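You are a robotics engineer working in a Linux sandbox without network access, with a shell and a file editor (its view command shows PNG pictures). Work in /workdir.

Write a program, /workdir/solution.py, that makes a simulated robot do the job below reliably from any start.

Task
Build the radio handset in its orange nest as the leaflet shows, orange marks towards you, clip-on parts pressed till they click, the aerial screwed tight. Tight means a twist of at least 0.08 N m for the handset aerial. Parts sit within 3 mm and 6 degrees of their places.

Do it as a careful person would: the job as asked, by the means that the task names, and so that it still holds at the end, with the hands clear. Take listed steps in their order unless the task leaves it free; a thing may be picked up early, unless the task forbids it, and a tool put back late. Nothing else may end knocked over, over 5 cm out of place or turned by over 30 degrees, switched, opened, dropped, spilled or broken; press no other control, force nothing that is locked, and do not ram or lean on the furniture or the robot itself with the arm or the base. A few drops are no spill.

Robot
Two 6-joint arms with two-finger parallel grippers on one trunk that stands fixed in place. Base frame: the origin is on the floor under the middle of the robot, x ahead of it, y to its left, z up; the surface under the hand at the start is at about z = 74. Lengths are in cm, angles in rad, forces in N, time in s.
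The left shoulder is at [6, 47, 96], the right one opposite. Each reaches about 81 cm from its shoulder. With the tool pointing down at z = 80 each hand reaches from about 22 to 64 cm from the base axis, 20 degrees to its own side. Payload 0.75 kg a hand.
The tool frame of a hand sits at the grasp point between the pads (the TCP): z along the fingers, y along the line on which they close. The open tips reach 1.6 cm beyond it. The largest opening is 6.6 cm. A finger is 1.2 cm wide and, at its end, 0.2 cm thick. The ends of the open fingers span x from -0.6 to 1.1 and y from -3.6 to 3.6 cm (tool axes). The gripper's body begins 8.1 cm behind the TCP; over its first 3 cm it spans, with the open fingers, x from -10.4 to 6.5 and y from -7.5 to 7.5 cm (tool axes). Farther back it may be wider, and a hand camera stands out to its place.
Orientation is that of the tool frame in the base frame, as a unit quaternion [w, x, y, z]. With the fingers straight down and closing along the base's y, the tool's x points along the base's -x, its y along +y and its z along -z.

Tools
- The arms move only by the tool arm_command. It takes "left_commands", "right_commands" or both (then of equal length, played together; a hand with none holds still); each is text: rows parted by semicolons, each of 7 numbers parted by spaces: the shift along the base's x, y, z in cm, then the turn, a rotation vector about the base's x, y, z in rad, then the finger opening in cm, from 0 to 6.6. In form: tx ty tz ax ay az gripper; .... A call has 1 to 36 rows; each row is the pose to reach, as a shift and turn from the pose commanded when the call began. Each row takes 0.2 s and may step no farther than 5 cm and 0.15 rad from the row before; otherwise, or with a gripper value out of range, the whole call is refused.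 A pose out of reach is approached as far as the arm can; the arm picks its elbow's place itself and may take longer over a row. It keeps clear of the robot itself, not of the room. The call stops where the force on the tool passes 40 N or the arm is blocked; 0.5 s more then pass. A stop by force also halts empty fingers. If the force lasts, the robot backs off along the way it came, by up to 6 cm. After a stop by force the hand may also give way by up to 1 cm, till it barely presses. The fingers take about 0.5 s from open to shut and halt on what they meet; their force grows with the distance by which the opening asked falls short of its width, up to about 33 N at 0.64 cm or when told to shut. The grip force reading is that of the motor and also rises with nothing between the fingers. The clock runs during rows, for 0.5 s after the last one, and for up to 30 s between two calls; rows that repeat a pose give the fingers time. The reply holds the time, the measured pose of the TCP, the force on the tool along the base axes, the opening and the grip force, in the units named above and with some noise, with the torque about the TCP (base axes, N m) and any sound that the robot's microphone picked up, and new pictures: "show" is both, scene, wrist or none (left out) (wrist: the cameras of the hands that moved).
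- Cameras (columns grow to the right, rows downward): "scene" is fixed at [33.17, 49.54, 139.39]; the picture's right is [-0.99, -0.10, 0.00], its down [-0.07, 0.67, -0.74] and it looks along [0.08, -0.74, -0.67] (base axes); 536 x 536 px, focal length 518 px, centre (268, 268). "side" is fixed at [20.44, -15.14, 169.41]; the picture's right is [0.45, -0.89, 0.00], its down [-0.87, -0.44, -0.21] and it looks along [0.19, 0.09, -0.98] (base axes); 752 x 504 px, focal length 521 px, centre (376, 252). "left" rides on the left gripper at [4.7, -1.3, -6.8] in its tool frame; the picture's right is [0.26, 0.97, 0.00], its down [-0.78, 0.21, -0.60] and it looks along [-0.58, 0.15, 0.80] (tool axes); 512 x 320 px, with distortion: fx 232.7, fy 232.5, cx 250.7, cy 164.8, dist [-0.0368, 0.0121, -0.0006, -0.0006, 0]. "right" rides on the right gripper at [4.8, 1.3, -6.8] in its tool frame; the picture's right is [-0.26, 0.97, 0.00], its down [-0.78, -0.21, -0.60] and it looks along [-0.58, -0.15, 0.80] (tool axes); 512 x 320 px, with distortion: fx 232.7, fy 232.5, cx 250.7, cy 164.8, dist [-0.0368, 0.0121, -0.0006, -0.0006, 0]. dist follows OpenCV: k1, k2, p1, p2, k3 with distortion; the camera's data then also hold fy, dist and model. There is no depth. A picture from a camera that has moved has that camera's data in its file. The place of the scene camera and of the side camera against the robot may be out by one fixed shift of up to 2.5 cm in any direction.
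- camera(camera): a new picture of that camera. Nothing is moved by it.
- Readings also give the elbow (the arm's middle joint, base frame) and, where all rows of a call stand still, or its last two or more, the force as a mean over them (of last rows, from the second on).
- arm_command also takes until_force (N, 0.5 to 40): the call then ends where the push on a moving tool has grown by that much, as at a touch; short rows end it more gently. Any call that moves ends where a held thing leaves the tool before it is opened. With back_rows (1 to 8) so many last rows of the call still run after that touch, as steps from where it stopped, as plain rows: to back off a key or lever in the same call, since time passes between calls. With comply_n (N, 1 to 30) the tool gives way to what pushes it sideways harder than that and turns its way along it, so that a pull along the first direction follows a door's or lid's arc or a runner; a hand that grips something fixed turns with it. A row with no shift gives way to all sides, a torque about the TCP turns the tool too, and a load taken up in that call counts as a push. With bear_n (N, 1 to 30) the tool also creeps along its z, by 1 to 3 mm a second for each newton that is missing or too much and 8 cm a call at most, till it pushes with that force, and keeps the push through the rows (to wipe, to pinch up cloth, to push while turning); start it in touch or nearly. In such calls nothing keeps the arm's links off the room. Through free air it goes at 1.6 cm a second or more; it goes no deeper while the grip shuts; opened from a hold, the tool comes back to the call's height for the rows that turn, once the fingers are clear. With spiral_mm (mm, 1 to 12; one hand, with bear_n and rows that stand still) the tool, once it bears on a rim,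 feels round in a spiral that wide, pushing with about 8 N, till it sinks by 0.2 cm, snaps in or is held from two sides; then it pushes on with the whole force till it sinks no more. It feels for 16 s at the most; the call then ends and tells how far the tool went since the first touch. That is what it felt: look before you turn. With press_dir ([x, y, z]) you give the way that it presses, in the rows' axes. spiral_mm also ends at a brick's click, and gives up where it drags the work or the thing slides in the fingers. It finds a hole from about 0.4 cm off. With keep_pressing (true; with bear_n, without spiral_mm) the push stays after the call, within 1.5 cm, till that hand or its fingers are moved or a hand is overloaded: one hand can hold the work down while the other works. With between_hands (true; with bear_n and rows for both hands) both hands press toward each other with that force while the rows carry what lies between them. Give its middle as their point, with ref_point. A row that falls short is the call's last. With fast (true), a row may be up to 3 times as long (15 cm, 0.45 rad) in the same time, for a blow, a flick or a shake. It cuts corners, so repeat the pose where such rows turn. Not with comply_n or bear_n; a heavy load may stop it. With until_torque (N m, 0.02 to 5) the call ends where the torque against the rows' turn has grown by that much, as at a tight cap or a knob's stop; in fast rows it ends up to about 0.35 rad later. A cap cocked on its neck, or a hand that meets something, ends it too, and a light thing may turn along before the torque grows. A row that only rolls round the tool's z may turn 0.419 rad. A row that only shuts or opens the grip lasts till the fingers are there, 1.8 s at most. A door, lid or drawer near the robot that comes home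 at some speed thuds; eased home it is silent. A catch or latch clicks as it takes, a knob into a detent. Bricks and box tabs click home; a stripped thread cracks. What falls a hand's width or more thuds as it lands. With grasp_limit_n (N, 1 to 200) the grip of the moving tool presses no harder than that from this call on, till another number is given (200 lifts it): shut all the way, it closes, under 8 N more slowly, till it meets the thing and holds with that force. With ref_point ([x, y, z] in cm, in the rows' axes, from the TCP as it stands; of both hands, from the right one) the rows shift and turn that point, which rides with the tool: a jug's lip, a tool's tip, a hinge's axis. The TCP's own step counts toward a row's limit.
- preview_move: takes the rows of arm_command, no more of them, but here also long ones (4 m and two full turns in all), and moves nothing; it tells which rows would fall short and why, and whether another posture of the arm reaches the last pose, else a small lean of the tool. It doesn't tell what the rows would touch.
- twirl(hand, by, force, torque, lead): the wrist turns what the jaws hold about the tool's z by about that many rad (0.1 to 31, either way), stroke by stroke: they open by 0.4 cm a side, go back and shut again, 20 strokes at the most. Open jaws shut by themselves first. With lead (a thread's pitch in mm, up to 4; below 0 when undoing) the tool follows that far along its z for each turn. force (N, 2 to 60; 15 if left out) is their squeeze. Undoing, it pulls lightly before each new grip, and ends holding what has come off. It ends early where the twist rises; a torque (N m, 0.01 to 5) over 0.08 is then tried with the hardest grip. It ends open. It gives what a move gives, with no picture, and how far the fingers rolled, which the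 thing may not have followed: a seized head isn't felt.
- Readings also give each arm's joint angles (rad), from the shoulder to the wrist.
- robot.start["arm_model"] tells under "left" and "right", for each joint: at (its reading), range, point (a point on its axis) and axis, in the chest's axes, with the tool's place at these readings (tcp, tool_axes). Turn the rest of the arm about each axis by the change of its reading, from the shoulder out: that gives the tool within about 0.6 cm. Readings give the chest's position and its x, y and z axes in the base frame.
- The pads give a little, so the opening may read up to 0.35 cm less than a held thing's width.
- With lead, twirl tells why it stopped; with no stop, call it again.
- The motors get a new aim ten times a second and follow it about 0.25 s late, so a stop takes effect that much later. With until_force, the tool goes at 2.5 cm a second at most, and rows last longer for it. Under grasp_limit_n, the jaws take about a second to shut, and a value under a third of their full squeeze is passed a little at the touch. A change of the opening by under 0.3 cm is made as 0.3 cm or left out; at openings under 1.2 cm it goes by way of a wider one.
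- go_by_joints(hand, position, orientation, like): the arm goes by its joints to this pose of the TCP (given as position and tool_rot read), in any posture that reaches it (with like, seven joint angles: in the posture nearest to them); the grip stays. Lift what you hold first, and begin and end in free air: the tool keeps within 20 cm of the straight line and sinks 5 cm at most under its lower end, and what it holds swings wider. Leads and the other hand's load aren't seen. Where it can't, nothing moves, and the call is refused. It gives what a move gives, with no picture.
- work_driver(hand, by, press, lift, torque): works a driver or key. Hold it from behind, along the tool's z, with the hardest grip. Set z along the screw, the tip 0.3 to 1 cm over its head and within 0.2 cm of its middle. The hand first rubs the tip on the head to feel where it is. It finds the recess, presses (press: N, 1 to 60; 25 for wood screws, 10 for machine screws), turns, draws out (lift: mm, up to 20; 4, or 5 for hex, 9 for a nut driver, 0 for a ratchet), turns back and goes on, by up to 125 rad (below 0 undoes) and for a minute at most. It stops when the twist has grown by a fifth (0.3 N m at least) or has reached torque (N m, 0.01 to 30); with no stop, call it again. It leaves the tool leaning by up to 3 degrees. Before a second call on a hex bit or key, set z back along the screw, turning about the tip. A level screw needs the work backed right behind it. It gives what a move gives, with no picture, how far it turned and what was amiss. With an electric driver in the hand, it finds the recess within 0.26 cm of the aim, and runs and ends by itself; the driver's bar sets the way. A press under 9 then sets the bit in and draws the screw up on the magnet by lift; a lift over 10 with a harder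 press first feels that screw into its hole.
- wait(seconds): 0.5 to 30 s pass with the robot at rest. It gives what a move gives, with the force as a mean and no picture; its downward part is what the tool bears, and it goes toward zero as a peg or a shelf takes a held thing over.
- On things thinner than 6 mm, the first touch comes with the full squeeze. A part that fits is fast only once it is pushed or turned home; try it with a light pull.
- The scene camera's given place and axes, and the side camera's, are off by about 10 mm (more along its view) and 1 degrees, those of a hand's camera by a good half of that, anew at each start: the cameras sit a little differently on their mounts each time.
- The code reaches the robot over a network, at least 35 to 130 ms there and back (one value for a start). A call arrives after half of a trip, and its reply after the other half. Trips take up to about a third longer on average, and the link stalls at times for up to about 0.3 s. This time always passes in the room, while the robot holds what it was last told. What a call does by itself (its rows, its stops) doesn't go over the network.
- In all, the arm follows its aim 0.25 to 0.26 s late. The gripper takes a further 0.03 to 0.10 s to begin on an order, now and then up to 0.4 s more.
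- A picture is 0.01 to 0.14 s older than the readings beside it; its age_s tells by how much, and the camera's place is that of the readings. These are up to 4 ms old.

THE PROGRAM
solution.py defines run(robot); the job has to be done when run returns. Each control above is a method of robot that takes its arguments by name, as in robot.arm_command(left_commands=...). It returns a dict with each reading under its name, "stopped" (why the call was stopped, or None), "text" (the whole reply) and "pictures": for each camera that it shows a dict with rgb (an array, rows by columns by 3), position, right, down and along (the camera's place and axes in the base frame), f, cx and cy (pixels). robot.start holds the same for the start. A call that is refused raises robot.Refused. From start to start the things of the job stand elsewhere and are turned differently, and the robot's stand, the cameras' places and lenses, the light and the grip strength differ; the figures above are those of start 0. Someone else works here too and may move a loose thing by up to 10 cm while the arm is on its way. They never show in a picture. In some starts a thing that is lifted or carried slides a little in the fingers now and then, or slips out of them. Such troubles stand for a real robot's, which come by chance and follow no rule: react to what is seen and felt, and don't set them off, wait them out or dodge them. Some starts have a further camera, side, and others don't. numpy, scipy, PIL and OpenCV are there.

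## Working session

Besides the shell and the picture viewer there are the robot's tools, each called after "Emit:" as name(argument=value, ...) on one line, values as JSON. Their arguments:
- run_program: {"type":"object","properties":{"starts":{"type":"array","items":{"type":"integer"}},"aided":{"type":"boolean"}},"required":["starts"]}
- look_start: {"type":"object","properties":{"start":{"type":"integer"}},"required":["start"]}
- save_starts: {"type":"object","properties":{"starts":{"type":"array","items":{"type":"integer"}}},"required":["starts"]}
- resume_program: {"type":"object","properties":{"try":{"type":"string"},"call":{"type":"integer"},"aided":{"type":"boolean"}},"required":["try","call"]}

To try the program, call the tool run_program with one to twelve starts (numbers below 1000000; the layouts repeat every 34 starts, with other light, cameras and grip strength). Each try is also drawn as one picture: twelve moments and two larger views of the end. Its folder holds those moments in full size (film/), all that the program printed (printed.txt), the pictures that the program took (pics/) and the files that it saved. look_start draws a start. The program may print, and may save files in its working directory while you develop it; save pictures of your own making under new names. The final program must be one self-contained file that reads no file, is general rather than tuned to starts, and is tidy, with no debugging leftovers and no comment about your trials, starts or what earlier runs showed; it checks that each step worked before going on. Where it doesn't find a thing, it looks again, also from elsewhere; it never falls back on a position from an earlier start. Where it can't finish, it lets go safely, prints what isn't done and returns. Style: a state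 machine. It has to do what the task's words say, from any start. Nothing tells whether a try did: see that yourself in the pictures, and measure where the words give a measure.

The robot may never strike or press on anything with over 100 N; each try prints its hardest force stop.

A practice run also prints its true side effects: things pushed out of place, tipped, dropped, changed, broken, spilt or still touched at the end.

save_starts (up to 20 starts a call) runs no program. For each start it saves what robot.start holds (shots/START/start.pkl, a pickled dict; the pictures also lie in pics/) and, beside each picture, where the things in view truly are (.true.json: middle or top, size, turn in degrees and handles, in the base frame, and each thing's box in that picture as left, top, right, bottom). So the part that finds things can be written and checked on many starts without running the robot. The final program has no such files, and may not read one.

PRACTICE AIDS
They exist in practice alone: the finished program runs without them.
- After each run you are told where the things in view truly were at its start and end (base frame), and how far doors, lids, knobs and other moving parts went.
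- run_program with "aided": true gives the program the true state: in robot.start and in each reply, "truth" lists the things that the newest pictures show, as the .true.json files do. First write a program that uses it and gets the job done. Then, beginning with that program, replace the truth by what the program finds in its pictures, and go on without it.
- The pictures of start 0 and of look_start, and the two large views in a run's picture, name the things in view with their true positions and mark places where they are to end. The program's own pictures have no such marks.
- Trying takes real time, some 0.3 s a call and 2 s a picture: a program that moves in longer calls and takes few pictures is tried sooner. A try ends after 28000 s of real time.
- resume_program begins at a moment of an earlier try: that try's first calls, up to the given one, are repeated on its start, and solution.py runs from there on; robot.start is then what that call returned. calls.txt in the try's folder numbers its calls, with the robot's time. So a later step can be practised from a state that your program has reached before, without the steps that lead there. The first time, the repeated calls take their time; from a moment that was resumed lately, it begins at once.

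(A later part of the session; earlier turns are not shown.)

```bash
cd /workdir; cat src/55_motion.py src/60_scene.py src/75_order.py
```

```text
# ---------------------------------------------------------------- moving a hand


class HandView(View):
    """A picture from a hand's camera."""

    def __init__(self, picture, hand, width):
        super().__init__(picture)
        self.hand, self.joints, self.width = hand, hand.arm.joints, width
        block_fingers(self, hand.calibration.mount, self.width)

    @property
    def pose(self):
        return self.hand.calibration.tool(self.joints) @ self.hand.calibration.mount

    def sees(self, body):
        """The body's pose in the camera's axes, as far as it is known."""
        return inverse(self.pose) @ body.pose


def line(start, goal, count):
    step = np.r_[rotvec(goal[:3, :3] @ start[:3, :3].T), (goal - start)[:3, 3]]
    return [frame(turn(k * step[:3]) @ start[:3, :3], start[:3, 3] + k * step[3:]) for k in np.linspace(0, 1, count)]


class Hand:
    """An arm with its gripper and camera, moved in true poses."""

    FAST, SLOW, TURN = 4.2, 0.5, 0.135

    def __init__(self, robot, side, belief):
        self.robot, self.side, self.belief = robot, side, belief
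        self.arm = Arm(robot, side)
        view = View(robot.start['pictures'][side])
        mount, _ = find_mount(view, inverse(self.arm.linkage.tool(self.arm.joints)) @ view.told, self.arm.width)
        self.calibration = Calibration(self.arm.linkage, mount)
        belief.reset(self.calibration, np.diag(Calibration.SPREADS ** 2))
        self.load, self.held_width, self.trunk = None, 0.0, 17.6
        self.parking = frame(turn(-0.6 * SIDES[side] * Z) @ DOWN, (30, 43 * SIDES[side], 101))

    @property
    def pose(self):
        return self.calibration.tool(self.arm.joints)

    def joints_for(self, tool):
        return np.clip(self.calibration.joints_for(tool), LOWEST - 0.05, HIGHEST + 0.05)

    def postures(self, tools, stiffness=2):
        """The readings at many tool poses and what speaks against each; stiffness weighs a stretched elbow."""
        joints = self.calibration.joints_for(tools, self.arm.joints)
        cost = strain(joints) + stiffness * np.maximum(0, 1.15 - joints[:, 2]) ** 2
        near = np.isfinite(cost) & (tools[:, 0, 3] < self.trunk + 20)
        cost[near] += np.where(self.meets_trunk(joints[near]), np.inf, 0)
        return joints, cost

    def meets_trunk(self, joints):
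        corners = placed(self.arm.linkage.tool(joints), CORNERS)
        return ((corners[..., 0] < self.trunk) & (corners[..., 2] < 87.5)).any(axis=1)

    def joints_along(self, tools):
        path = np.unwrap([self.calibration.joints_for(tool) for tool in tools], axis=0)
        return np.clip(path, LOWEST - 0.05, HIGHEST + 0.05)

    def run(self, path, stride, opening=None, look=False):
        """Goes along a dense path of joint angles, easing in and out, at most stride a row."""
        tools = [self.arm.linkage.tool(joints) for joints in path]
        steps = np.array([gap(a, b) for a, b in zip(tools, tools[1:])]).reshape(-1, 2, 3)
        lengths = np.maximum((np.linalg.norm(steps, axis=2) / [self.TURN, stride]).max(axis=1),
                             np.abs(np.diff(path, axis=0)).max(axis=1) / 0.16)
        marks = np.r_[0, np.cumsum(lengths)]
        speeds, ramp = np.ones(1), 1.5 + stride / 2
        while speeds.sum() < marks[-1] or speeds.max() * ramp > len(speeds) + 1:
            counts = np.arange(1, len(speeds) + 2)
            speeds = np.minimum(1, np.minimum(counts, counts[::-1]) / ramp)
        places = np.cumsum(speeds) * marks[-1] / speeds.sum()
        rows = np.array([np.interp(places, marks, angles) for angles in np.transpose(path)]).T
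        if look:
            self.arm.follow([*rows, rows[-1]], opening, show='wrist')
        else:
            self.arm.follow(rows, opening)
        if self.load and not self.holding:
            raise Setback(f'the {self.load.name} has left the fingers')
        return self.view(self.arm.reply) if look else None

    @property
    def holding(self):
        return self.load is not None and self.arm.width > max(0.5 * self.held_width, self.held_width - 0.9)

    def view(self, reply):
        self.belief.drift(self.calibration, self.arm.joints)
        return HandView(reply['pictures'][self.side], self, self.arm.width)

    def swing(self, joints, look=False):
        """Goes straight by the joints; for free air only."""
        self.arm.bias /= 2
        return self.run(np.linspace(self.arm.joints, joints, 20), self.FAST, look=look)

    def glide(self, goal, stride=2.0, opening=None, look=False):
        """Goes in a straight line."""
        return self.run(self.joints_along(line(self.pose, goal, 8)), stride, opening, look)

    def points(self, opening=None):
        """Points on the gripper and its load, in the tool's axes."""
        groups = list(gripper_points(*np.sort([self.arm.width, opening or self.arm.width]).round(1)))
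        return np.vstack(groups + ([apply(self.load.local, self.load.shape.table[::5, :3])] if self.load else []))

    def travel(self, goal, relief, opening=None, look=False):
        """Goes up, over all things and down to the goal."""
        start, points = self.pose, self.points(opening)
        for rise in (0, 1.5, 3, 5, 7, 9, 12, 15):
            top = max(start[2, 3], goal[2, 3]) + rise
            up, down = (self.joints_along(line(pose, raised(pose, top - pose[2, 3]), 6)) for pose in (start, goal))
            over = np.linspace(up[-1], down[-1], 30)
            tools = np.array([self.calibration.tool(joints) for joints in over])
            if relief.headroom(tools, points, 1.5).min() > 1.5 and not self.meets_trunk(over[1:-1]).any():
                break
        self.arm.bias /= 2
        return self.run(np.vstack([up, over, down[::-1]]), self.FAST, opening, look)

    def miss(self, goal, point=(PAD_X, 0, TIP)):
        """How far a point of the tool is from where the goal wants it."""
        return apply(self.pose, point) - apply(goal, point)

    def learn(self, goal):
        """Makes up, from now on, for some of what the arm has missed a goal in free air by."""
        self.arm.bias = self.arm.bias + 0.4 * (self.arm.joints - self.joints_for(goal))

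    def settle(self, goal, tolerance, point=(PAD_X, 0, TIP), tries=5):
        for _ in range(tries):
            miss = self.miss(goal, point)
            if np.linalg.norm(miss * [1, 1, 0.5]) < tolerance:
                break
            self.arm.follow([self.joints_for(goal)])
            self.learn(goal)

    def land(self, goal, height):
        """Comes straight down on the goal from this height over it."""
        above = raised(goal, height)
        lift = raised(self.pose, above[2, 3] - self.pose[2, 3])
        way = [lift] * 2 if lift[2, 3] > self.pose[2, 3] + 0.3 else []
        way += [above] * 2 + [raised(goal, height * share) for share in (0.6, 0.3, 0.1, 0)]
        self.arm.follow(self.joints_along(way))

    def press(self, goal, point, force):
        """Pushes a point of the tool down, at the height where it is, with about this force."""
        joints = self.joints_for(raised(goal, self.miss(goal, point)[2]))
        aim = self.arm.aim_for(joints, 0) + self.arm.give(joints, -force * Z, apply(self.arm.linkage.tool(joints), point))
        self.arm.send([self.arm.aim + (aim - self.arm.aim) * share for share in (0.5, 1, 1)])

    def orbit(self, pose, axis, start, end, push=0.0):
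        """The aims that take the tool round an upright axis, from one turn of the pose to another, pushing down."""
        angles = np.linspace(start, end, int(abs(end - start) / 0.13) + 2)
        path = self.joints_along([spun(pose, angle, axis) for angle in angles])
        return [self.arm.aim_for(joints, 0.6 * np.clip((joints - before) / 0.002, -1, 1)) + self.arm.give(joints, -push * Z)
                for before, joints in zip(path, path[1:])]

    def blank(self, width):
        """A view that only tells what the fingers hide when they are so far apart."""
        return HandView(self.robot.start['pictures'][self.side], self, width)

    def grip(self, opening, squeeze=FULL_SQUEEZE):
        self.arm.send([self.arm.aim], opening, grasp_limit_n=squeeze)

    def aimed(self, eyes, targets, azimuths):
        """The tool poses from which the camera sees the targets just beyond the fingertips, with these azimuths upwards."""
        along = unit(np.subtract(targets, eyes))
        right = unit(np.cross(along, spins(2, azimuths)[..., 0]))
        return frame(np.stack([right, np.cross(along, right), along], -1) @ turn(-0.2 * X), eyes) @ inverse(self.calibration.mount)

    def viewpoints(self, targets, distance, relief):
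        """Tool poses that can be taken to see one of the targets from this far, and what speaks against each."""
        compass = np.arange(8) * np.pi / 4
        ways = [Z] + [unit(Z + lean * turn(bearing * Z) @ X) for lean in (0.35, 0.85) for bearing in compass]
        targets, ways, azimuths = map(np.array, zip(*product(targets, ways, compass)))
        tools = self.aimed(targets + distance * ways, targets, azimuths)
        joints, costs = self.postures(tools, 1)
        keep = (costs < 4) & (tools[:, 2, 2] < -0.5)
        keep[keep] = relief.headroom(tools[keep], np.vstack(gripper_points(WIDEST, WIDEST))[::2], 2.0) > 2.0
        return tools[keep], costs[keep] + 0.25 * np.abs(joints[keep] - self.arm.joints).max(axis=1)
# ---------------------------------------------------------------- keeping track of things

TABLE = 74.0


def spreads(pose, axes, turns, shifts, about=(0, 0, 0)):
    return np.linalg.inv(firmness(pose, axes, turns, shifts, about))


def silhouette(view, shape, pose):
    return cv2.convexHull(np.round(view.project(apply(pose, shape.hull))).astype(np.int32))


def pixel_doubt(view, shape, pose, cov):
    """By how many pixels the shape's corners may be out."""
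    corners = shape.hull[::1 + len(shape.hull) // 8]
    seen = apply(pose, corners)
    moves = [view.project(apply(nudge(pose, 0.01 * step), corners)) - view.project(seen) for step in np.linalg.cholesky(cov).T]
    return 100 * np.sqrt(np.square(moves).sum(axis=(0, 2)).mean() / 2)


class Scene:
    """The nest and the parts, as the hands' cameras have shown them."""

    def __init__(self, belief):
        self.belief = belief
        self.nest, self.parts = Body('nest', nest_shape(), 2, (UPRIGHT,)), kit()
        self.named = {body.name: body for body in (self.nest, *self.parts)}

    @property
    def level(self):
        return self.nest.pose[2, 3] if self.nest.known else TABLE

    def others(self, view, body):
        return [other for other in self.named.values()
                if other is not body and other.known and other.carrier in (None, self.nest, view.hand)]

    def screens(self, view, body, pose):
        """The things that may hide some of a body at this pose in the camera's axes."""
        x, y, w, h = cv2.boundingRect(silhouette(view, body.shape, pose))
        found = []
        for other in self.others(view, body):
            place = view.sees(other)
            a, b, c, d = cv2.boundingRect(silhouette(view, other.shape, place))
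            if apply(place, other.shape.hull)[:, 2].min() > 0.5 and a < x + w and x < a + c and b < y + h and y < b + d:
                found.append((other.shape, place))
        return found

    def fit_near(self, view, body, pose, cov, screens):
        """The best match near a pose that is known this well."""
        firm, doubt = np.linalg.inv(cov), pixel_doubt(view, body.shape, pose, cov)
        starts = [pose]
        if doubt > 1.5:
            centre = apply(pose, body.shape.centre)
            along = centre @ pose[:3, :3]
            scale = np.sqrt(along @ cov[3:, 3:] @ along) / (centre @ centre)
            vague = scale * np.ptp(silhouette(view, body.shape, pose), axis=0).max() > 3
            starts += [slide_search(view, body.shape, shift(*(k * scale * centre)) @ pose, 3 * doubt + 2, screens)[1]
                       for k in ((-1.4, 0, 1.4) if vague else (0,))]
        reaches = (10, 7, 5, 3, 2, 1.5, 1.5)[np.searchsorted([-8, -5, -1.5], -doubt):]
        return max((refine(view, body.shape, start, pose, firm, screens, reaches) for start in starts), key=lambda m: m.count)

    def match(self, view, body):
        """The best match where a body is thought to be; None if too little of it shows."""
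        pose = view.sees(body)
        if apply(pose, body.shape.centre)[2] < 3:
            return None
        screens = self.screens(view, body, pose)
        if len(visible_edges(view, body.shape, pose, screens).index) < 16:
            return None
        return self.fit_near(view, body, pose, self.belief.spread(view, body), screens)

    def take_in(self, view, only=None):
        """Learns from all that is near in a view, the clearest first; gives the share of each thing's edges that showed."""
        matches = {body: self.match(view, body) for body in ([only] if only else self.others(view, None))
                   if np.ptp(body.shape.hull, axis=0).max() > 0.065 * np.linalg.norm(body.middle - view.pose[:3, 3])}
        order = sorted(filter(matches.get, matches), key=lambda body: -matches[body].count * matches[body].share ** 2)
        for body in order:
            if body is not order[0] and body.carrier is not view.hand:
                matches[body] = self.match(view, body) or matches[body]
            match = matches[body]
            if match.share > (0.58 if body.name != 'crystal' else 0.7) or body.carrier is view.hand and match.share > 0.4:
                self.belief.absorb(view, body, match)
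            elif match.share > 0.4 and body is not self.nest and not body.fitted:
                body.correct(gap(view.sees(body), match.pose))
        return {body: matches[body].share for body in order}

    def put(self, part, carrier, pose, cov):
        part.carrier, part.local = carrier, inverse(carrier.pose) @ pose
        self.belief.reset(part, cov)

    def lay(self, part, pose, place=0.3, yaw=0.08):
        """The part rests on the table at about this pose."""
        up = pose[2, :3]
        rotation = aligning(pose[:3, :3] @ (np.sign(up) * (np.abs(up) == np.abs(up).max())), Z) @ pose[:3, :3]
        pose = part.resting(rotation, apply(pose, part.shape.centre) * [1, 1, 0] + self.level * Z)
        self.put(part, self.nest, pose, spreads(pose, np.eye(3), (0.005, 0.005, yaw), (place, place, 0.05), part.shape.centre))

    def lose(self, part):
        if part.known:
            part.last_seen = part.middle
        part.carrier = part.local = None
        part.fitted = part.sure = part.doubted = part.caught = False

    def seat_of(self, part):
        """Where the part belongs, by where its host is."""
        host = self.named[part.host]
        if host is self.nest or not host.fitted:
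            return self.nest.pose @ part.seat
        level = host.nearest(host.local, np.eye(4))
        return self.nest.pose @ shift(*(level[:3, 3] - host.seat[:3, 3])) @ spun(part.seat, heading(level), host.seat[:3, 3])

    def offset(self, part):
        """By how much the part is turned and shifted from its seat."""
        return gap(part.nearest(self.seat_of(part), part.pose), part.pose)

    def relief(self, without=(), fitted=()):
        """All things but some and those in a hand, with some taken to be at their seats already."""
        lying = [body for body in self.named.values() if body.known and body.carrier in (None, self.nest)]
        things = [(body.shape, self.seat_of(body) if body in fitted else body.pose) for body in lying if body not in without]
        places = [(part.middle if part.known else part.last_seen, part) for part in self.parts]
        return Relief(self.nest.pose[:3, 3], things, [(place, np.ptp(part.shape.hull, axis=0)[:2].max() / 2 + 2)
                                                      for place, part in places if place is not None])
# ---------------------------------------------------------------- what to move next


class Foreman:
    """Chooses the next move: that of the part that is due, unless another has to be shifted first."""

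    def __init__(self, scene, hands):
        self.scene, self.hands = scene, list(hands.values())
        self.outlooks = {}

    def loose(self):
        return [part for part in self.scene.parts if not part.fitted]

    def relief_for(self, part):
        """How things will stand when the part is due, but for the loose ones."""
        index = self.scene.parts.index(part)
        return self.scene.relief(without=self.scene.parts[index:], fitted=self.scene.parts[:index])

    def aside(self, part, slack):
        """The moves by way of a free place on the table."""
        scene = self.scene
        return Planner(part, self.hands, slack).chain(part.pose, scene.relief(without=[part]), scene.seat_of(part), self.relief_for(part))

    def gets_shut_in(self, part):
        """Whether the part can be taken up now, but hardly once the handset has grown."""
        if np.linalg.norm(part.middle - self.scene.nest.middle) > 20:
            return False
        planner, (place, later) = Planner(part, self.hands), self.outlooks.get(part, (np.zeros(3), 0))
        if np.linalg.norm(place - part.middle) > 0.7:
            _, later = self.outlooks[part] = part.middle, planner.ease(part.pose, self.relief_for(part))
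        return later > 12 and planner.ease(part.pose, self.scene.relief(without=[part])) < min(later - 6, 20)

    def in_the_way(self, part, slack):
        """The loose parts that make it hard to take this one up or to fit it, the worst first."""
        planner, seat = Planner(part, self.hands, slack), self.scene.seat_of(part)

        def hardship(*gone):
            relief = self.scene.relief(without=[part, *gone])
            return min(planner.ease(part.pose, relief), 50) + min(planner.rate(seat, relief, seat=True).costs.min(), 50)

        def distance(other):
            return min(np.linalg.norm(apply(other.pose, other.shape.table[::8, :3]) - place, axis=1).min() for place in (part.middle, seat[:3, 3]))

        near = sorted((other for other in self.loose() if other is not part and other.known and distance(other) < 13), key=distance)
        now, best = hardship(), hardship(*near)
        if best > now - planner.REGRASP:
            return []
        return sorted(near, key=lambda other: min(hardship(other), now - 1) + 0.01 * distance(other) - 0.5 * (hardship(*(set(near) - {other})) > best + 1))

    def next_moves(self):
        """A part, and the moves that take it to its seat."""
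        due, *later = self.loose()
        scene = self.scene
        if due.caught:
            planner = Planner(due, self.hands, 0.5)
            seat = planner.rate(due.pose, scene.relief(without=[due]), seat=True)
            return due, [planner.link(seat, seat)]
        for part in later:
            if part.known and self.gets_shut_in(part) and (chain := self.aside(part, 1.0)):
                return part, chain
        for slack in (1.0, 0.3):
            planner = Planner(due, self.hands, slack)
            chain = planner.chain(due.pose, scene.relief(without=[due]), scene.seat_of(due))
            if planner.price(chain) > 16 + planner.REGRASP * len(chain) - 7:
                for other in self.in_the_way(due, slack)[:3]:
                    if moves := self.aside(other, slack):
                        return other, moves
            if chain:
                return due, chain
        raise Setback(f'there is no way to take the {due.name} to its seat')
```

```bash
cd /workdir; cat src/65_find.py src/68_look.py
```

```text
# ---------------------------------------------------------------- finding things

# What gives a thing away from above: its paint, the height and half width of the spot, and the spot's place on it.
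TELLS = {'nest': ('orange', NEST_TOP, 4.4, (0, 0, NEST_TOP)), 'cover': ('dark', COVER_TOP, 1.0, (STICK_X, 0, COVER_TOP)),
         'case': ('dark', 0.8, 3.2, (0, 0, 0.8)), 'board': ('green', 1.2, 2.8, (0, 0, BOARD_TOP)),
         'battery': ('orange', 1.2, 1.6, (-0.2, 0, 0.85)), 'blue stick': ('blue', 1.5, 1.0, (0, 0, 0.6)),
         'yellow stick': ('yellow', 1.5, 1.0, (0, 0, 0.6)), 'aerial': ('dark', 1.2, 1.0, (0, 0, 1.1)),
         'blue cap': ('blue', 0.8, 0.9, (0, 0, 0.7)), 'yellow cap': ('yellow', 0.8, 0.9, (0, 0, 0.7)),
         'button': ('green', 0.7, 0.8, (0, 0, 1.2)), 'lens': ('red', 0.7, 0.6, (0, 0, 0.65)),
         'crystal': ('edgy', 0.6, 0.7, (0, 0, 0.7))}


def detail(seen):
    """How much a picture tells of points at these places in the camera's axes."""
    return np.minimum(25 / np.linalg.norm(seen, axis=-1), 1.6) ** 4


@dataclass
class Sighting:
    """A pose at which a thing may be, how much speaks for it (0 to 1), and how much less for any other."""
    pose: np.ndarray
    merit: float = 0.0
    lead: float = 0.0


class Finder:
    """Searches pictures for things, on a chart of the table."""

    CELL = 0.25
    CHART = np.stack(np.meshgrid(np.arange(16, 80, CELL), np.arange(-50, 48, CELL), [0.0]), -1)[:, :, 0]

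    def __init__(self, scene):
        self.scene = scene

    def region(self, centre=(46, 0), radius=60):
        """The cells within a radius of a point, on the bench round the nest."""
        near = np.linalg.norm(self.CHART[..., :2] - centre[:2], axis=-1) < radius
        if self.scene.nest.known:
            x, y, _ = np.moveaxis(self.CHART - self.scene.nest.middle, -1, 0)
            near &= (x > -21) & (x < 24) & (y > -33) & (y < 35.5)
        return near

    def sharpness(self, view, height, body=None, step=1):
        """The chart's pixels in a view, and how sharply it shows each cell; nil where known things but body are in the way."""
        seen = apply(inverse(view.pose), self.CHART[::step, ::step] + (self.scene.level + height) * Z)
        pixels, taken = view.project(seen), np.zeros_like(view.blocked)
        for other in self.scene.others(view, body):
            if apply(view.sees(other), other.shape.hull)[:, 2].min() > 0.5:
                cv2.fillConvexPoly(taken, silhouette(view, other.shape, view.sees(other)), 1)
        free = view.shows(pixels) & (seen[..., 2] > 2) & (view.sample(pixels, cv2.dilate(taken, np.ones((7, 7)))) == 0)
        return pixels, (free * detail(seen)).astype(np.float32)

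    def seeds(self, views, body, region, most, base=0.0):
        """Places that have the body's paint and about its size in all views that show them, and how well each stands out."""
        paint, height, size, _ = TELLS[body.name]
        total = weight = 0
        for view in views:
            if paint == 'edgy':
                xx, _, yy = view.slopes[0]
                layer = np.minimum(np.sqrt(xx + yy) / 0.05, 1)[FARTHEST:-FARTHEST, FARTHEST:-FARTHEST] * view.paints[..., 0]
            else:
                layer = np.ascontiguousarray(view.paints[..., PAINTS.index(paint)])
            pixels, sharp = self.sharpness(view, base + height, body)
            total, weight = total + sharp * view.sample(pixels, layer), weight + sharp
        inner, outer = (cv2.GaussianBlur(total / (weight + 0.05), (0, 0), k * size / self.CELL) for k in (0.7, 1.6))
        response = inner - 1.3 * outer
        if paint == 'edgy':
            response = inner - 0.8 * cv2.dilate(inner, cv2.circle(np.zeros((19, 19), np.uint8), (9, 9), 9, 1))
        peaks = (response >= cv2.dilate(response, np.ones((int(2 * size / self.CELL) | 1,) * 2))) & region
        peaks &= response > max(0.05, 0.3 * response[peaks].max(initial=0))
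        order = np.argsort(-response[peaks])[:most]
        return self.CHART[peaks][order] + (self.scene.level + base + height) * Z, response[peaks][order]

    def judge(self, view, body, pose, screens, place=0.25):
        """The best match of a thing that rests at about this pose in the camera's axes, and its merit by edges and paint."""
        cov = spreads(pose, view.pose[:3, :3].T, (0.025, 0.025, 0.1), (place, place, 0.2), body.shape.centre)
        if not self.scene.nest.known:
            cov += self.scene.belief.hand_spread(view, pose)
        match = self.scene.fit_near(view, body, pose, cov, screens)
        paint = paint_agreement(view, body.shape, match.pose, screens)
        return match, match.share * (0.8 if paint is None else 0.2 + 0.8 * paint)

    def scan(self, view, body, seed, base=0.0):
        """The best matches of a body that rests in any of its ways with its tell at about the seed."""
        _, _, size, spot = TELLS[body.name]
        scale, floor = view.focal[0] / np.linalg.norm(seed - view.pose[:3, 3]), (self.scene.level + base) * Z
        back, tried = inverse(view.pose), []
        screens = self.scene.screens(view, body, back @ body.resting(np.eye(3), seed * [1, 1, 0] + floor))
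        for rest in body.rests:
            radius = np.linalg.norm(((body.shape.hull - spot) @ rest.T)[:, :2], axis=1).max()
            turns = body.symmetry if abs(rest[2, 2]) > 0.9 else 1
            count = 1 if turns == ROUND else max(3, int(np.ceil(max(16, 1.3 * radius * scale) / turns)))
            for k in range(count):
                pose = body.resting(turn(2 * np.pi * k / count / turns * Z) @ rest, floor)
                pose = shift(*(seed - apply(pose, spot))[:2]) @ pose
                score, pose = slide_search(view, body.shape, back @ pose, 0.9 * size * scale + 3, screens)
                tried.append((score + 0.3 * (paint_agreement(view, body.shape, pose, screens) or 0), pose))
        tried.sort(key=lambda entry: -entry[0])
        poses = [pose for score, pose in tried[:4] if score > tried[0][0] - 0.15]
        return sorted((self.judge(view, body, pose, screens) for pose in poses), key=lambda entry: -entry[1])

    def clearest(self, views, body, pose):
        """The views that show a body at this pose, the clearest first, each with its weight and what stands in front."""
        shown = []
        for view in views:
            seen = inverse(view.pose) @ pose
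            corners = apply(seen, body.shape.hull)
            if corners[:, 2].min() > 2 and view.shows(view.project(corners)).any():
                screens = self.scene.screens(view, body, seen)
                free = view.shows(view.project(corners))
                for screen, place in screens:
                    free &= ~screen.hides(inverse(place)[:3, 3], apply(inverse(place), corners))
                weight = free.mean() ** 2 * (25 / max(np.linalg.norm(corners.mean(axis=0)), 15)) ** 3
                shown += [(weight, view, screens)] if weight > 0.05 else []
        return sorted(shown, key=lambda entry: -entry[0])

    def weigh(self, views, body, pose):
        """What the clearest views make of a body at about this pose."""
        shown = self.clearest(views, body, pose)[:4]
        judged = [(weight, view, *self.judge(view, body, inverse(view.pose) @ pose, screens, 0.35)) for weight, view, screens in shown]
        if not judged:
            return Sighting(pose)
        _, view, match, _ = max(judged, key=lambda entry: entry[0] * entry[3] ** 4)
        merit = sum(entry[0] * entry[3] for entry in judged) / (sum(entry[0] for entry in judged) + 0.05)
        usual = abs(pose[2, 2] - body.rests[0][2, 2]) < 0.5
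        return Sighting(view.pose @ match.pose, merit * (1.0 if usual else 0.9))

    def compare(self, views, body, poses):
        """The best of these poses and their half turns, with its lead over the others."""
        distinct = []
        for pose in poses:
            for pose in (pose, spun(pose, np.pi, apply(pose, body.shape.centre))):
                if len(distinct) < 6 and not any(body.alike(pose, other) for other in distinct):
                    distinct.append(pose)
        best, *others = sorted((self.weigh(views, body, pose) for pose in distinct), key=lambda sighting: -sighting.merit)
        best.lead = best.merit - max((other.merit for other in others if not body.alike(other.pose, best.pose)), default=0)
        return best

    def find(self, views, part, region, base=0.0):
        """The likeliest pose of a part that lies within the region, on a surface this high."""
        best = Sighting(np.eye(4))
        for seed, response in zip(*self.seeds(views, part, region, 5, base)):
            trust = min(response / 0.45, 1.1) if part.name == 'crystal' else 1.0
            if best.merit > 0.6 * trust:
                break
            upright = part.resting(np.eye(3), seed * [1, 1, 0] + (self.scene.level + base) * Z)
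            found = [(merit, view.pose @ match.pose) for _, view, _ in self.clearest(views, part, upright)[:2]
                     for match, merit in self.scan(view, part, seed, base)[:3] if merit > 0.25]
            if found:
                sighting = self.compare(views, part, [pose for _, pose in sorted(found, key=lambda entry: -entry[0])])
                sighting.merit *= trust
                best = max(best, sighting, key=lambda sighting: sighting.merit)
        return best

    def lack(self, views, region):
        """Points on the bare parts of the region, and by how much the views fall short of showing each sharply."""
        points, lack = self.CHART[::8, ::8] + (self.scene.level + 0.4) * Z, region[::8, ::8] * 1.0
        for view in views:
            lack -= np.minimum(self.sharpness(view, 0.4, step=8)[1], 0.8)
        for body in self.scene.named.values():
            if body.known:
                lack[body.shape.holds(apply(inverse(body.pose), points), grow=1.2)] = 0
        return points[lack > 0], lack[lack > 0]

    def find_nest(self, view):
        """Takes the nest from a view; tells whether it showed it."""
        nest, belief = self.scene.nest, self.scene.belief
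        found = [entry for seed in self.seeds([view], nest, self.region(radius=32), 2)[0] for entry in self.scan(view, nest, seed)]
        match, merit = max(found, key=lambda entry: entry[1] * entry[0].count, default=(None, 0))
        if merit < 0.55 or match.count < 110:
            return False
        pose = view.pose @ match.pose
        yaw = wrapped(2 * heading(pose) + np.pi) / 2 - np.pi / 2
        nest.local = frame(turn(yaw * Z), [*pose[:2, 3], TABLE])
        belief.reset(nest, np.diag(np.square([1e-4, 1e-4, 0.15, 3, 3, 0.5])))
        pose = match.pose @ frame(turn(np.pi * round(wrapped(yaw - heading(pose)) / np.pi) * Z))
        belief.absorb(view, nest, refine(view, nest.shape, pose, view.sees(nest), np.linalg.inv(belief.spread(view, nest))))
        return True
# ---------------------------------------------------------------- looking round


class Looker:
    """Moves the hands' cameras to where they see what is needed."""

    # Where the left camera stands to see the nest, and the bearing of the picture's top; the right one mirrors it.
    NEST_VIEWS = (((-3, 5, 29), -np.pi / 2), ((0, 12, 26), 0.0), ((-16, 9, 25), np.pi))

    def __init__(self, robot):
        self.belief = Belief()
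        self.scene = Scene(self.belief)
        self.finder = Finder(self.scene)
        self.hands = {side: Hand(robot, side, self.belief) for side in SIDES}
        self.parked, self.false_leads = set(), []

    def park(self, side):
        hand = self.hands[side]
        if side not in self.parked:
            if self.scene.nest.known:
                hand.travel(hand.parking, self.scene.relief())
            else:
                hand.swing(hand.joints_for(hand.parking))
            self.parked.add(side)

    def use(self, side):
        """One hand, with the other out of its way."""
        self.park('right' if side == 'left' else 'left')
        self.parked.discard(side)
        return self.hands[side]

    def see(self, view, body=None):
        """Takes a view in and notes the parts that are missing from it; gives the share of the body's edges that showed."""
        before = body and body.local
        shares = self.scene.take_in(view)
        note('   see', ' '.join(f'{other.name}:{share:.2f}' for other, share in shares.items()), '|', gap(before, body.local).round(2) if body else '')
        for part, share in shares.items():
            if share < 0.2 and part in self.scene.parts and not part.fitted and part.carrier is self.scene.nest:
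                part.doubted = True
        return shares.get(body, 0.0)

    def calibrate(self, side):
        """Shows the nest to a hand's camera from several sides, seeking it first if need be; gives the views."""
        hand, nest, mirror = self.use(side), self.scene.nest, np.array([1, SIDES[side], 1])
        guesses, views, seen = cycle([(46, 0), (44, 12), (44, -12), (54, 0), (38, 0)]), [], 0
        for eye, azimuth in 3 * self.NEST_VIEWS:
            place = nest.pose[:3, 3] if nest.known else np.r_[next(guesses), TABLE]
            view = hand.swing(hand.joints_for(hand.aimed(place + mirror * eye, place, azimuth * SIDES[side])), look=True)
            views.append(view)
            seen += self.see(view, nest) > 0.58 if nest.known else self.finder.find_nest(view)
            if seen >= 2 and len(views) >= 3:
                return views
        raise Setback(f'the {side} camera does not find the nest')

    def viewpoints(self, targets, distance):
        """Hands and tool poses for seeing one of the targets, their cameras' poses, and what speaks against each."""
        relief, sides, tools, cameras, costs = self.scene.relief(), [], [], [], []
        for side, hand in self.hands.items():
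            poses, cost = hand.viewpoints(targets, distance, relief)
            sides += [side] * len(poses)
            tools.append(poses)
            cameras.append(poses @ hand.calibration.mount)
            costs.append(cost + 0.5 * (side in self.parked))
        return sides, np.vstack(tools), np.vstack(cameras), np.concatenate(costs)

    def view_from(self, side, tool):
        return self.use(side).travel(tool, self.scene.relief(), WIDEST, look=True)

    def look_over(self, region, distance, views, most=8):
        """The views, with as many new ones as it takes to show the region sharply."""
        points, lack = self.finder.lack(views, region)
        if not len(points):
            return views
        _, spaced = np.unique((points[:, :2] // 9).astype(int), axis=0, return_inverse=True)
        sides, tools, cameras, costs = self.viewpoints([points[spaced.ravel() == k].mean(axis=0) for k in np.unique(spaced)], distance)
        gains = np.zeros((len(tools), len(points)))
        for side, hand in self.hands.items():
            blank, mine = hand.blank(WIDEST), np.array(sides) == side
            seen = placed(np.linalg.inv(cameras[mine]), points)
            gains[mine] = blank.shows(blank.project(seen), 12) * np.minimum(detail(seen), 0.8)
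        chosen = []
        while len(chosen) < most and len(tools):
            worth = np.minimum(gains, lack) @ lack
            best = (worth / (4 + costs)).argmax()
            if worth[best] < (1.5 if chosen or views else 0):
                break
            chosen.append(best)
            lack = np.maximum(lack - gains[best], 0)
        views = list(views)
        for k in sorted(chosen, key=lambda k: (sides[k] in self.parked, sides[k], tools[k][0, 3])):
            views.append(self.view_from(sides[k], tools[k]))
            self.see(views[-1])
        return views

    def place(self, part, pose):
        """Takes a part to be where it has been sighted, on the table or on other things."""
        if apply(pose, part.shape.hull)[:, 2].min() < self.scene.level + 0.4:
            self.scene.lay(part, pose)
        else:
            self.scene.put(part, self.scene.nest, pose, spreads(pose, np.eye(3), 0.05, 0.25))

    def pick_out(self, views, parts, region, base=0.0):
        """Finds what it can of the parts in the views, the plainest first."""
        for part in sorted(parts, key=lambda part: list(TELLS).index(part.name)):
            left = region.copy()
            for _, place in filter(lambda lead: lead[0] is part, self.false_leads):
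                left &= ~self.finder.region(place, 1.5)
            sighting = Sighting(np.eye(4)) if part.known else self.finder.find(views, part, left, base)
            if not part.known: note('   find', part.name, round(sighting.merit, 2), round(sighting.lead, 2), apply(sighting.pose, part.shape.centre).round(1))
            if sighting.merit > 0.42:
                self.place(part, sighting.pose)

    def search(self, parts):
        """Looks for lost parts, first round where each was last seen, then over the whole bench."""
        scene, views = self.scene, []
        for part in parts:
            if part.last_seen is not None and not part.known:
                region = self.finder.region(part.last_seen, 10 + np.ptp(part.shape.hull, axis=0).max() / 2)
                for most in (1, 4):
                    if not part.known:
                        views = self.look_over(region, 22, views, most)
                        self.pick_out(views, [part], region)
        if not all(part.known for part in parts):
            views = self.look_over(self.finder.region(), np.random.default_rng(len(self.false_leads)).uniform(20, 25), views, 14)
            self.pick_out(views, parts, self.finder.region())

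    def close_look(self, part, pose, avoid):
        """A view of a part at this pose, from near by and from elsewhere than the views to avoid."""
        middle = apply(pose, part.shape.centre)
        for distance in 12.5 + 0.55 * np.ptp(part.shape.hull, axis=0).max() + np.array([0, 4, 9]):
            sides, tools, cameras, costs = self.viewpoints([middle], distance)
            if len(tools):
                break
        else:
            raise Setback(f'no camera gets near the {part.name}')
        ways = unit(cameras[:, :3, 3] - middle)
        lying = part.symmetry == ROUND and abs(pose[2, 2]) < 0.5
        costs += 4 * np.maximum(0, 0.6 - np.abs(ways @ pose[:3, 2])) if lying else 4 * np.abs(ways[:, 2] - 0.93)
        for view in avoid:
            costs += 3 * np.exp(8 * (ways @ unit(view.pose[:3, 3] - middle) - 1))
        sight = middle + ways[:, None] * np.linspace(1.5, 9, 12)[:, None]
        costs += 3 * (sight[..., 2] < self.scene.relief(without=[part]).height(sight, 0.6)).any(axis=1)
        blanks = {side: hand.blank(WIDEST) for side, hand in self.hands.items()}
        corners = placed(np.linalg.inv(cameras) @ pose, part.shape.hull)
        costs += [4 * (1 - blanks[side].shows(blanks[side].project(seen), 8).mean()) for side, seen in zip(sides, corners)]
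        return self.view_from(sides[costs.argmin()], tools[costs.argmin()])

    def inspect(self, part):
        """Makes sure, from near by, where and how a loose part lies; tells whether it is there."""
        pose, views = part.pose, []
        base = max(0.0, apply(pose, part.shape.hull)[:, 2].min() - self.scene.level)
        while len(views) < 3:
            views.append(self.close_look(part, pose, views))
            share = self.see(views[-1], part)
            sighting = self.finder.compare(views, part, [part.pose if share > 0.4 else pose])
            if sighting.merit < 0.6 or part.name == 'crystal':
                found = self.finder.find(views, part, self.finder.region(part.middle, 3 + np.ptp(part.shape.hull, axis=0).max() / 2), base)
                sighting = found if found.merit > sighting.merit or part.name == 'crystal' and base < 0.4 else sighting
            note('   inspect', part.name, round(share, 2), round(sighting.merit, 2), round(sighting.lead, 2), gap(pose, sighting.pose).round(2))
            if sighting.merit > 0.45 and sighting.lead > 0.05 or sighting.merit < 0.2:
                break
        if sighting.merit < 0.4:
            return False
        if share < 0.58 or not part.alike(sighting.pose, part.pose):
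            self.place(part, sighting.pose)
            self.scene.take_in(views[-1], part)
        part.sure, part.doubted = True, False
        return True
```

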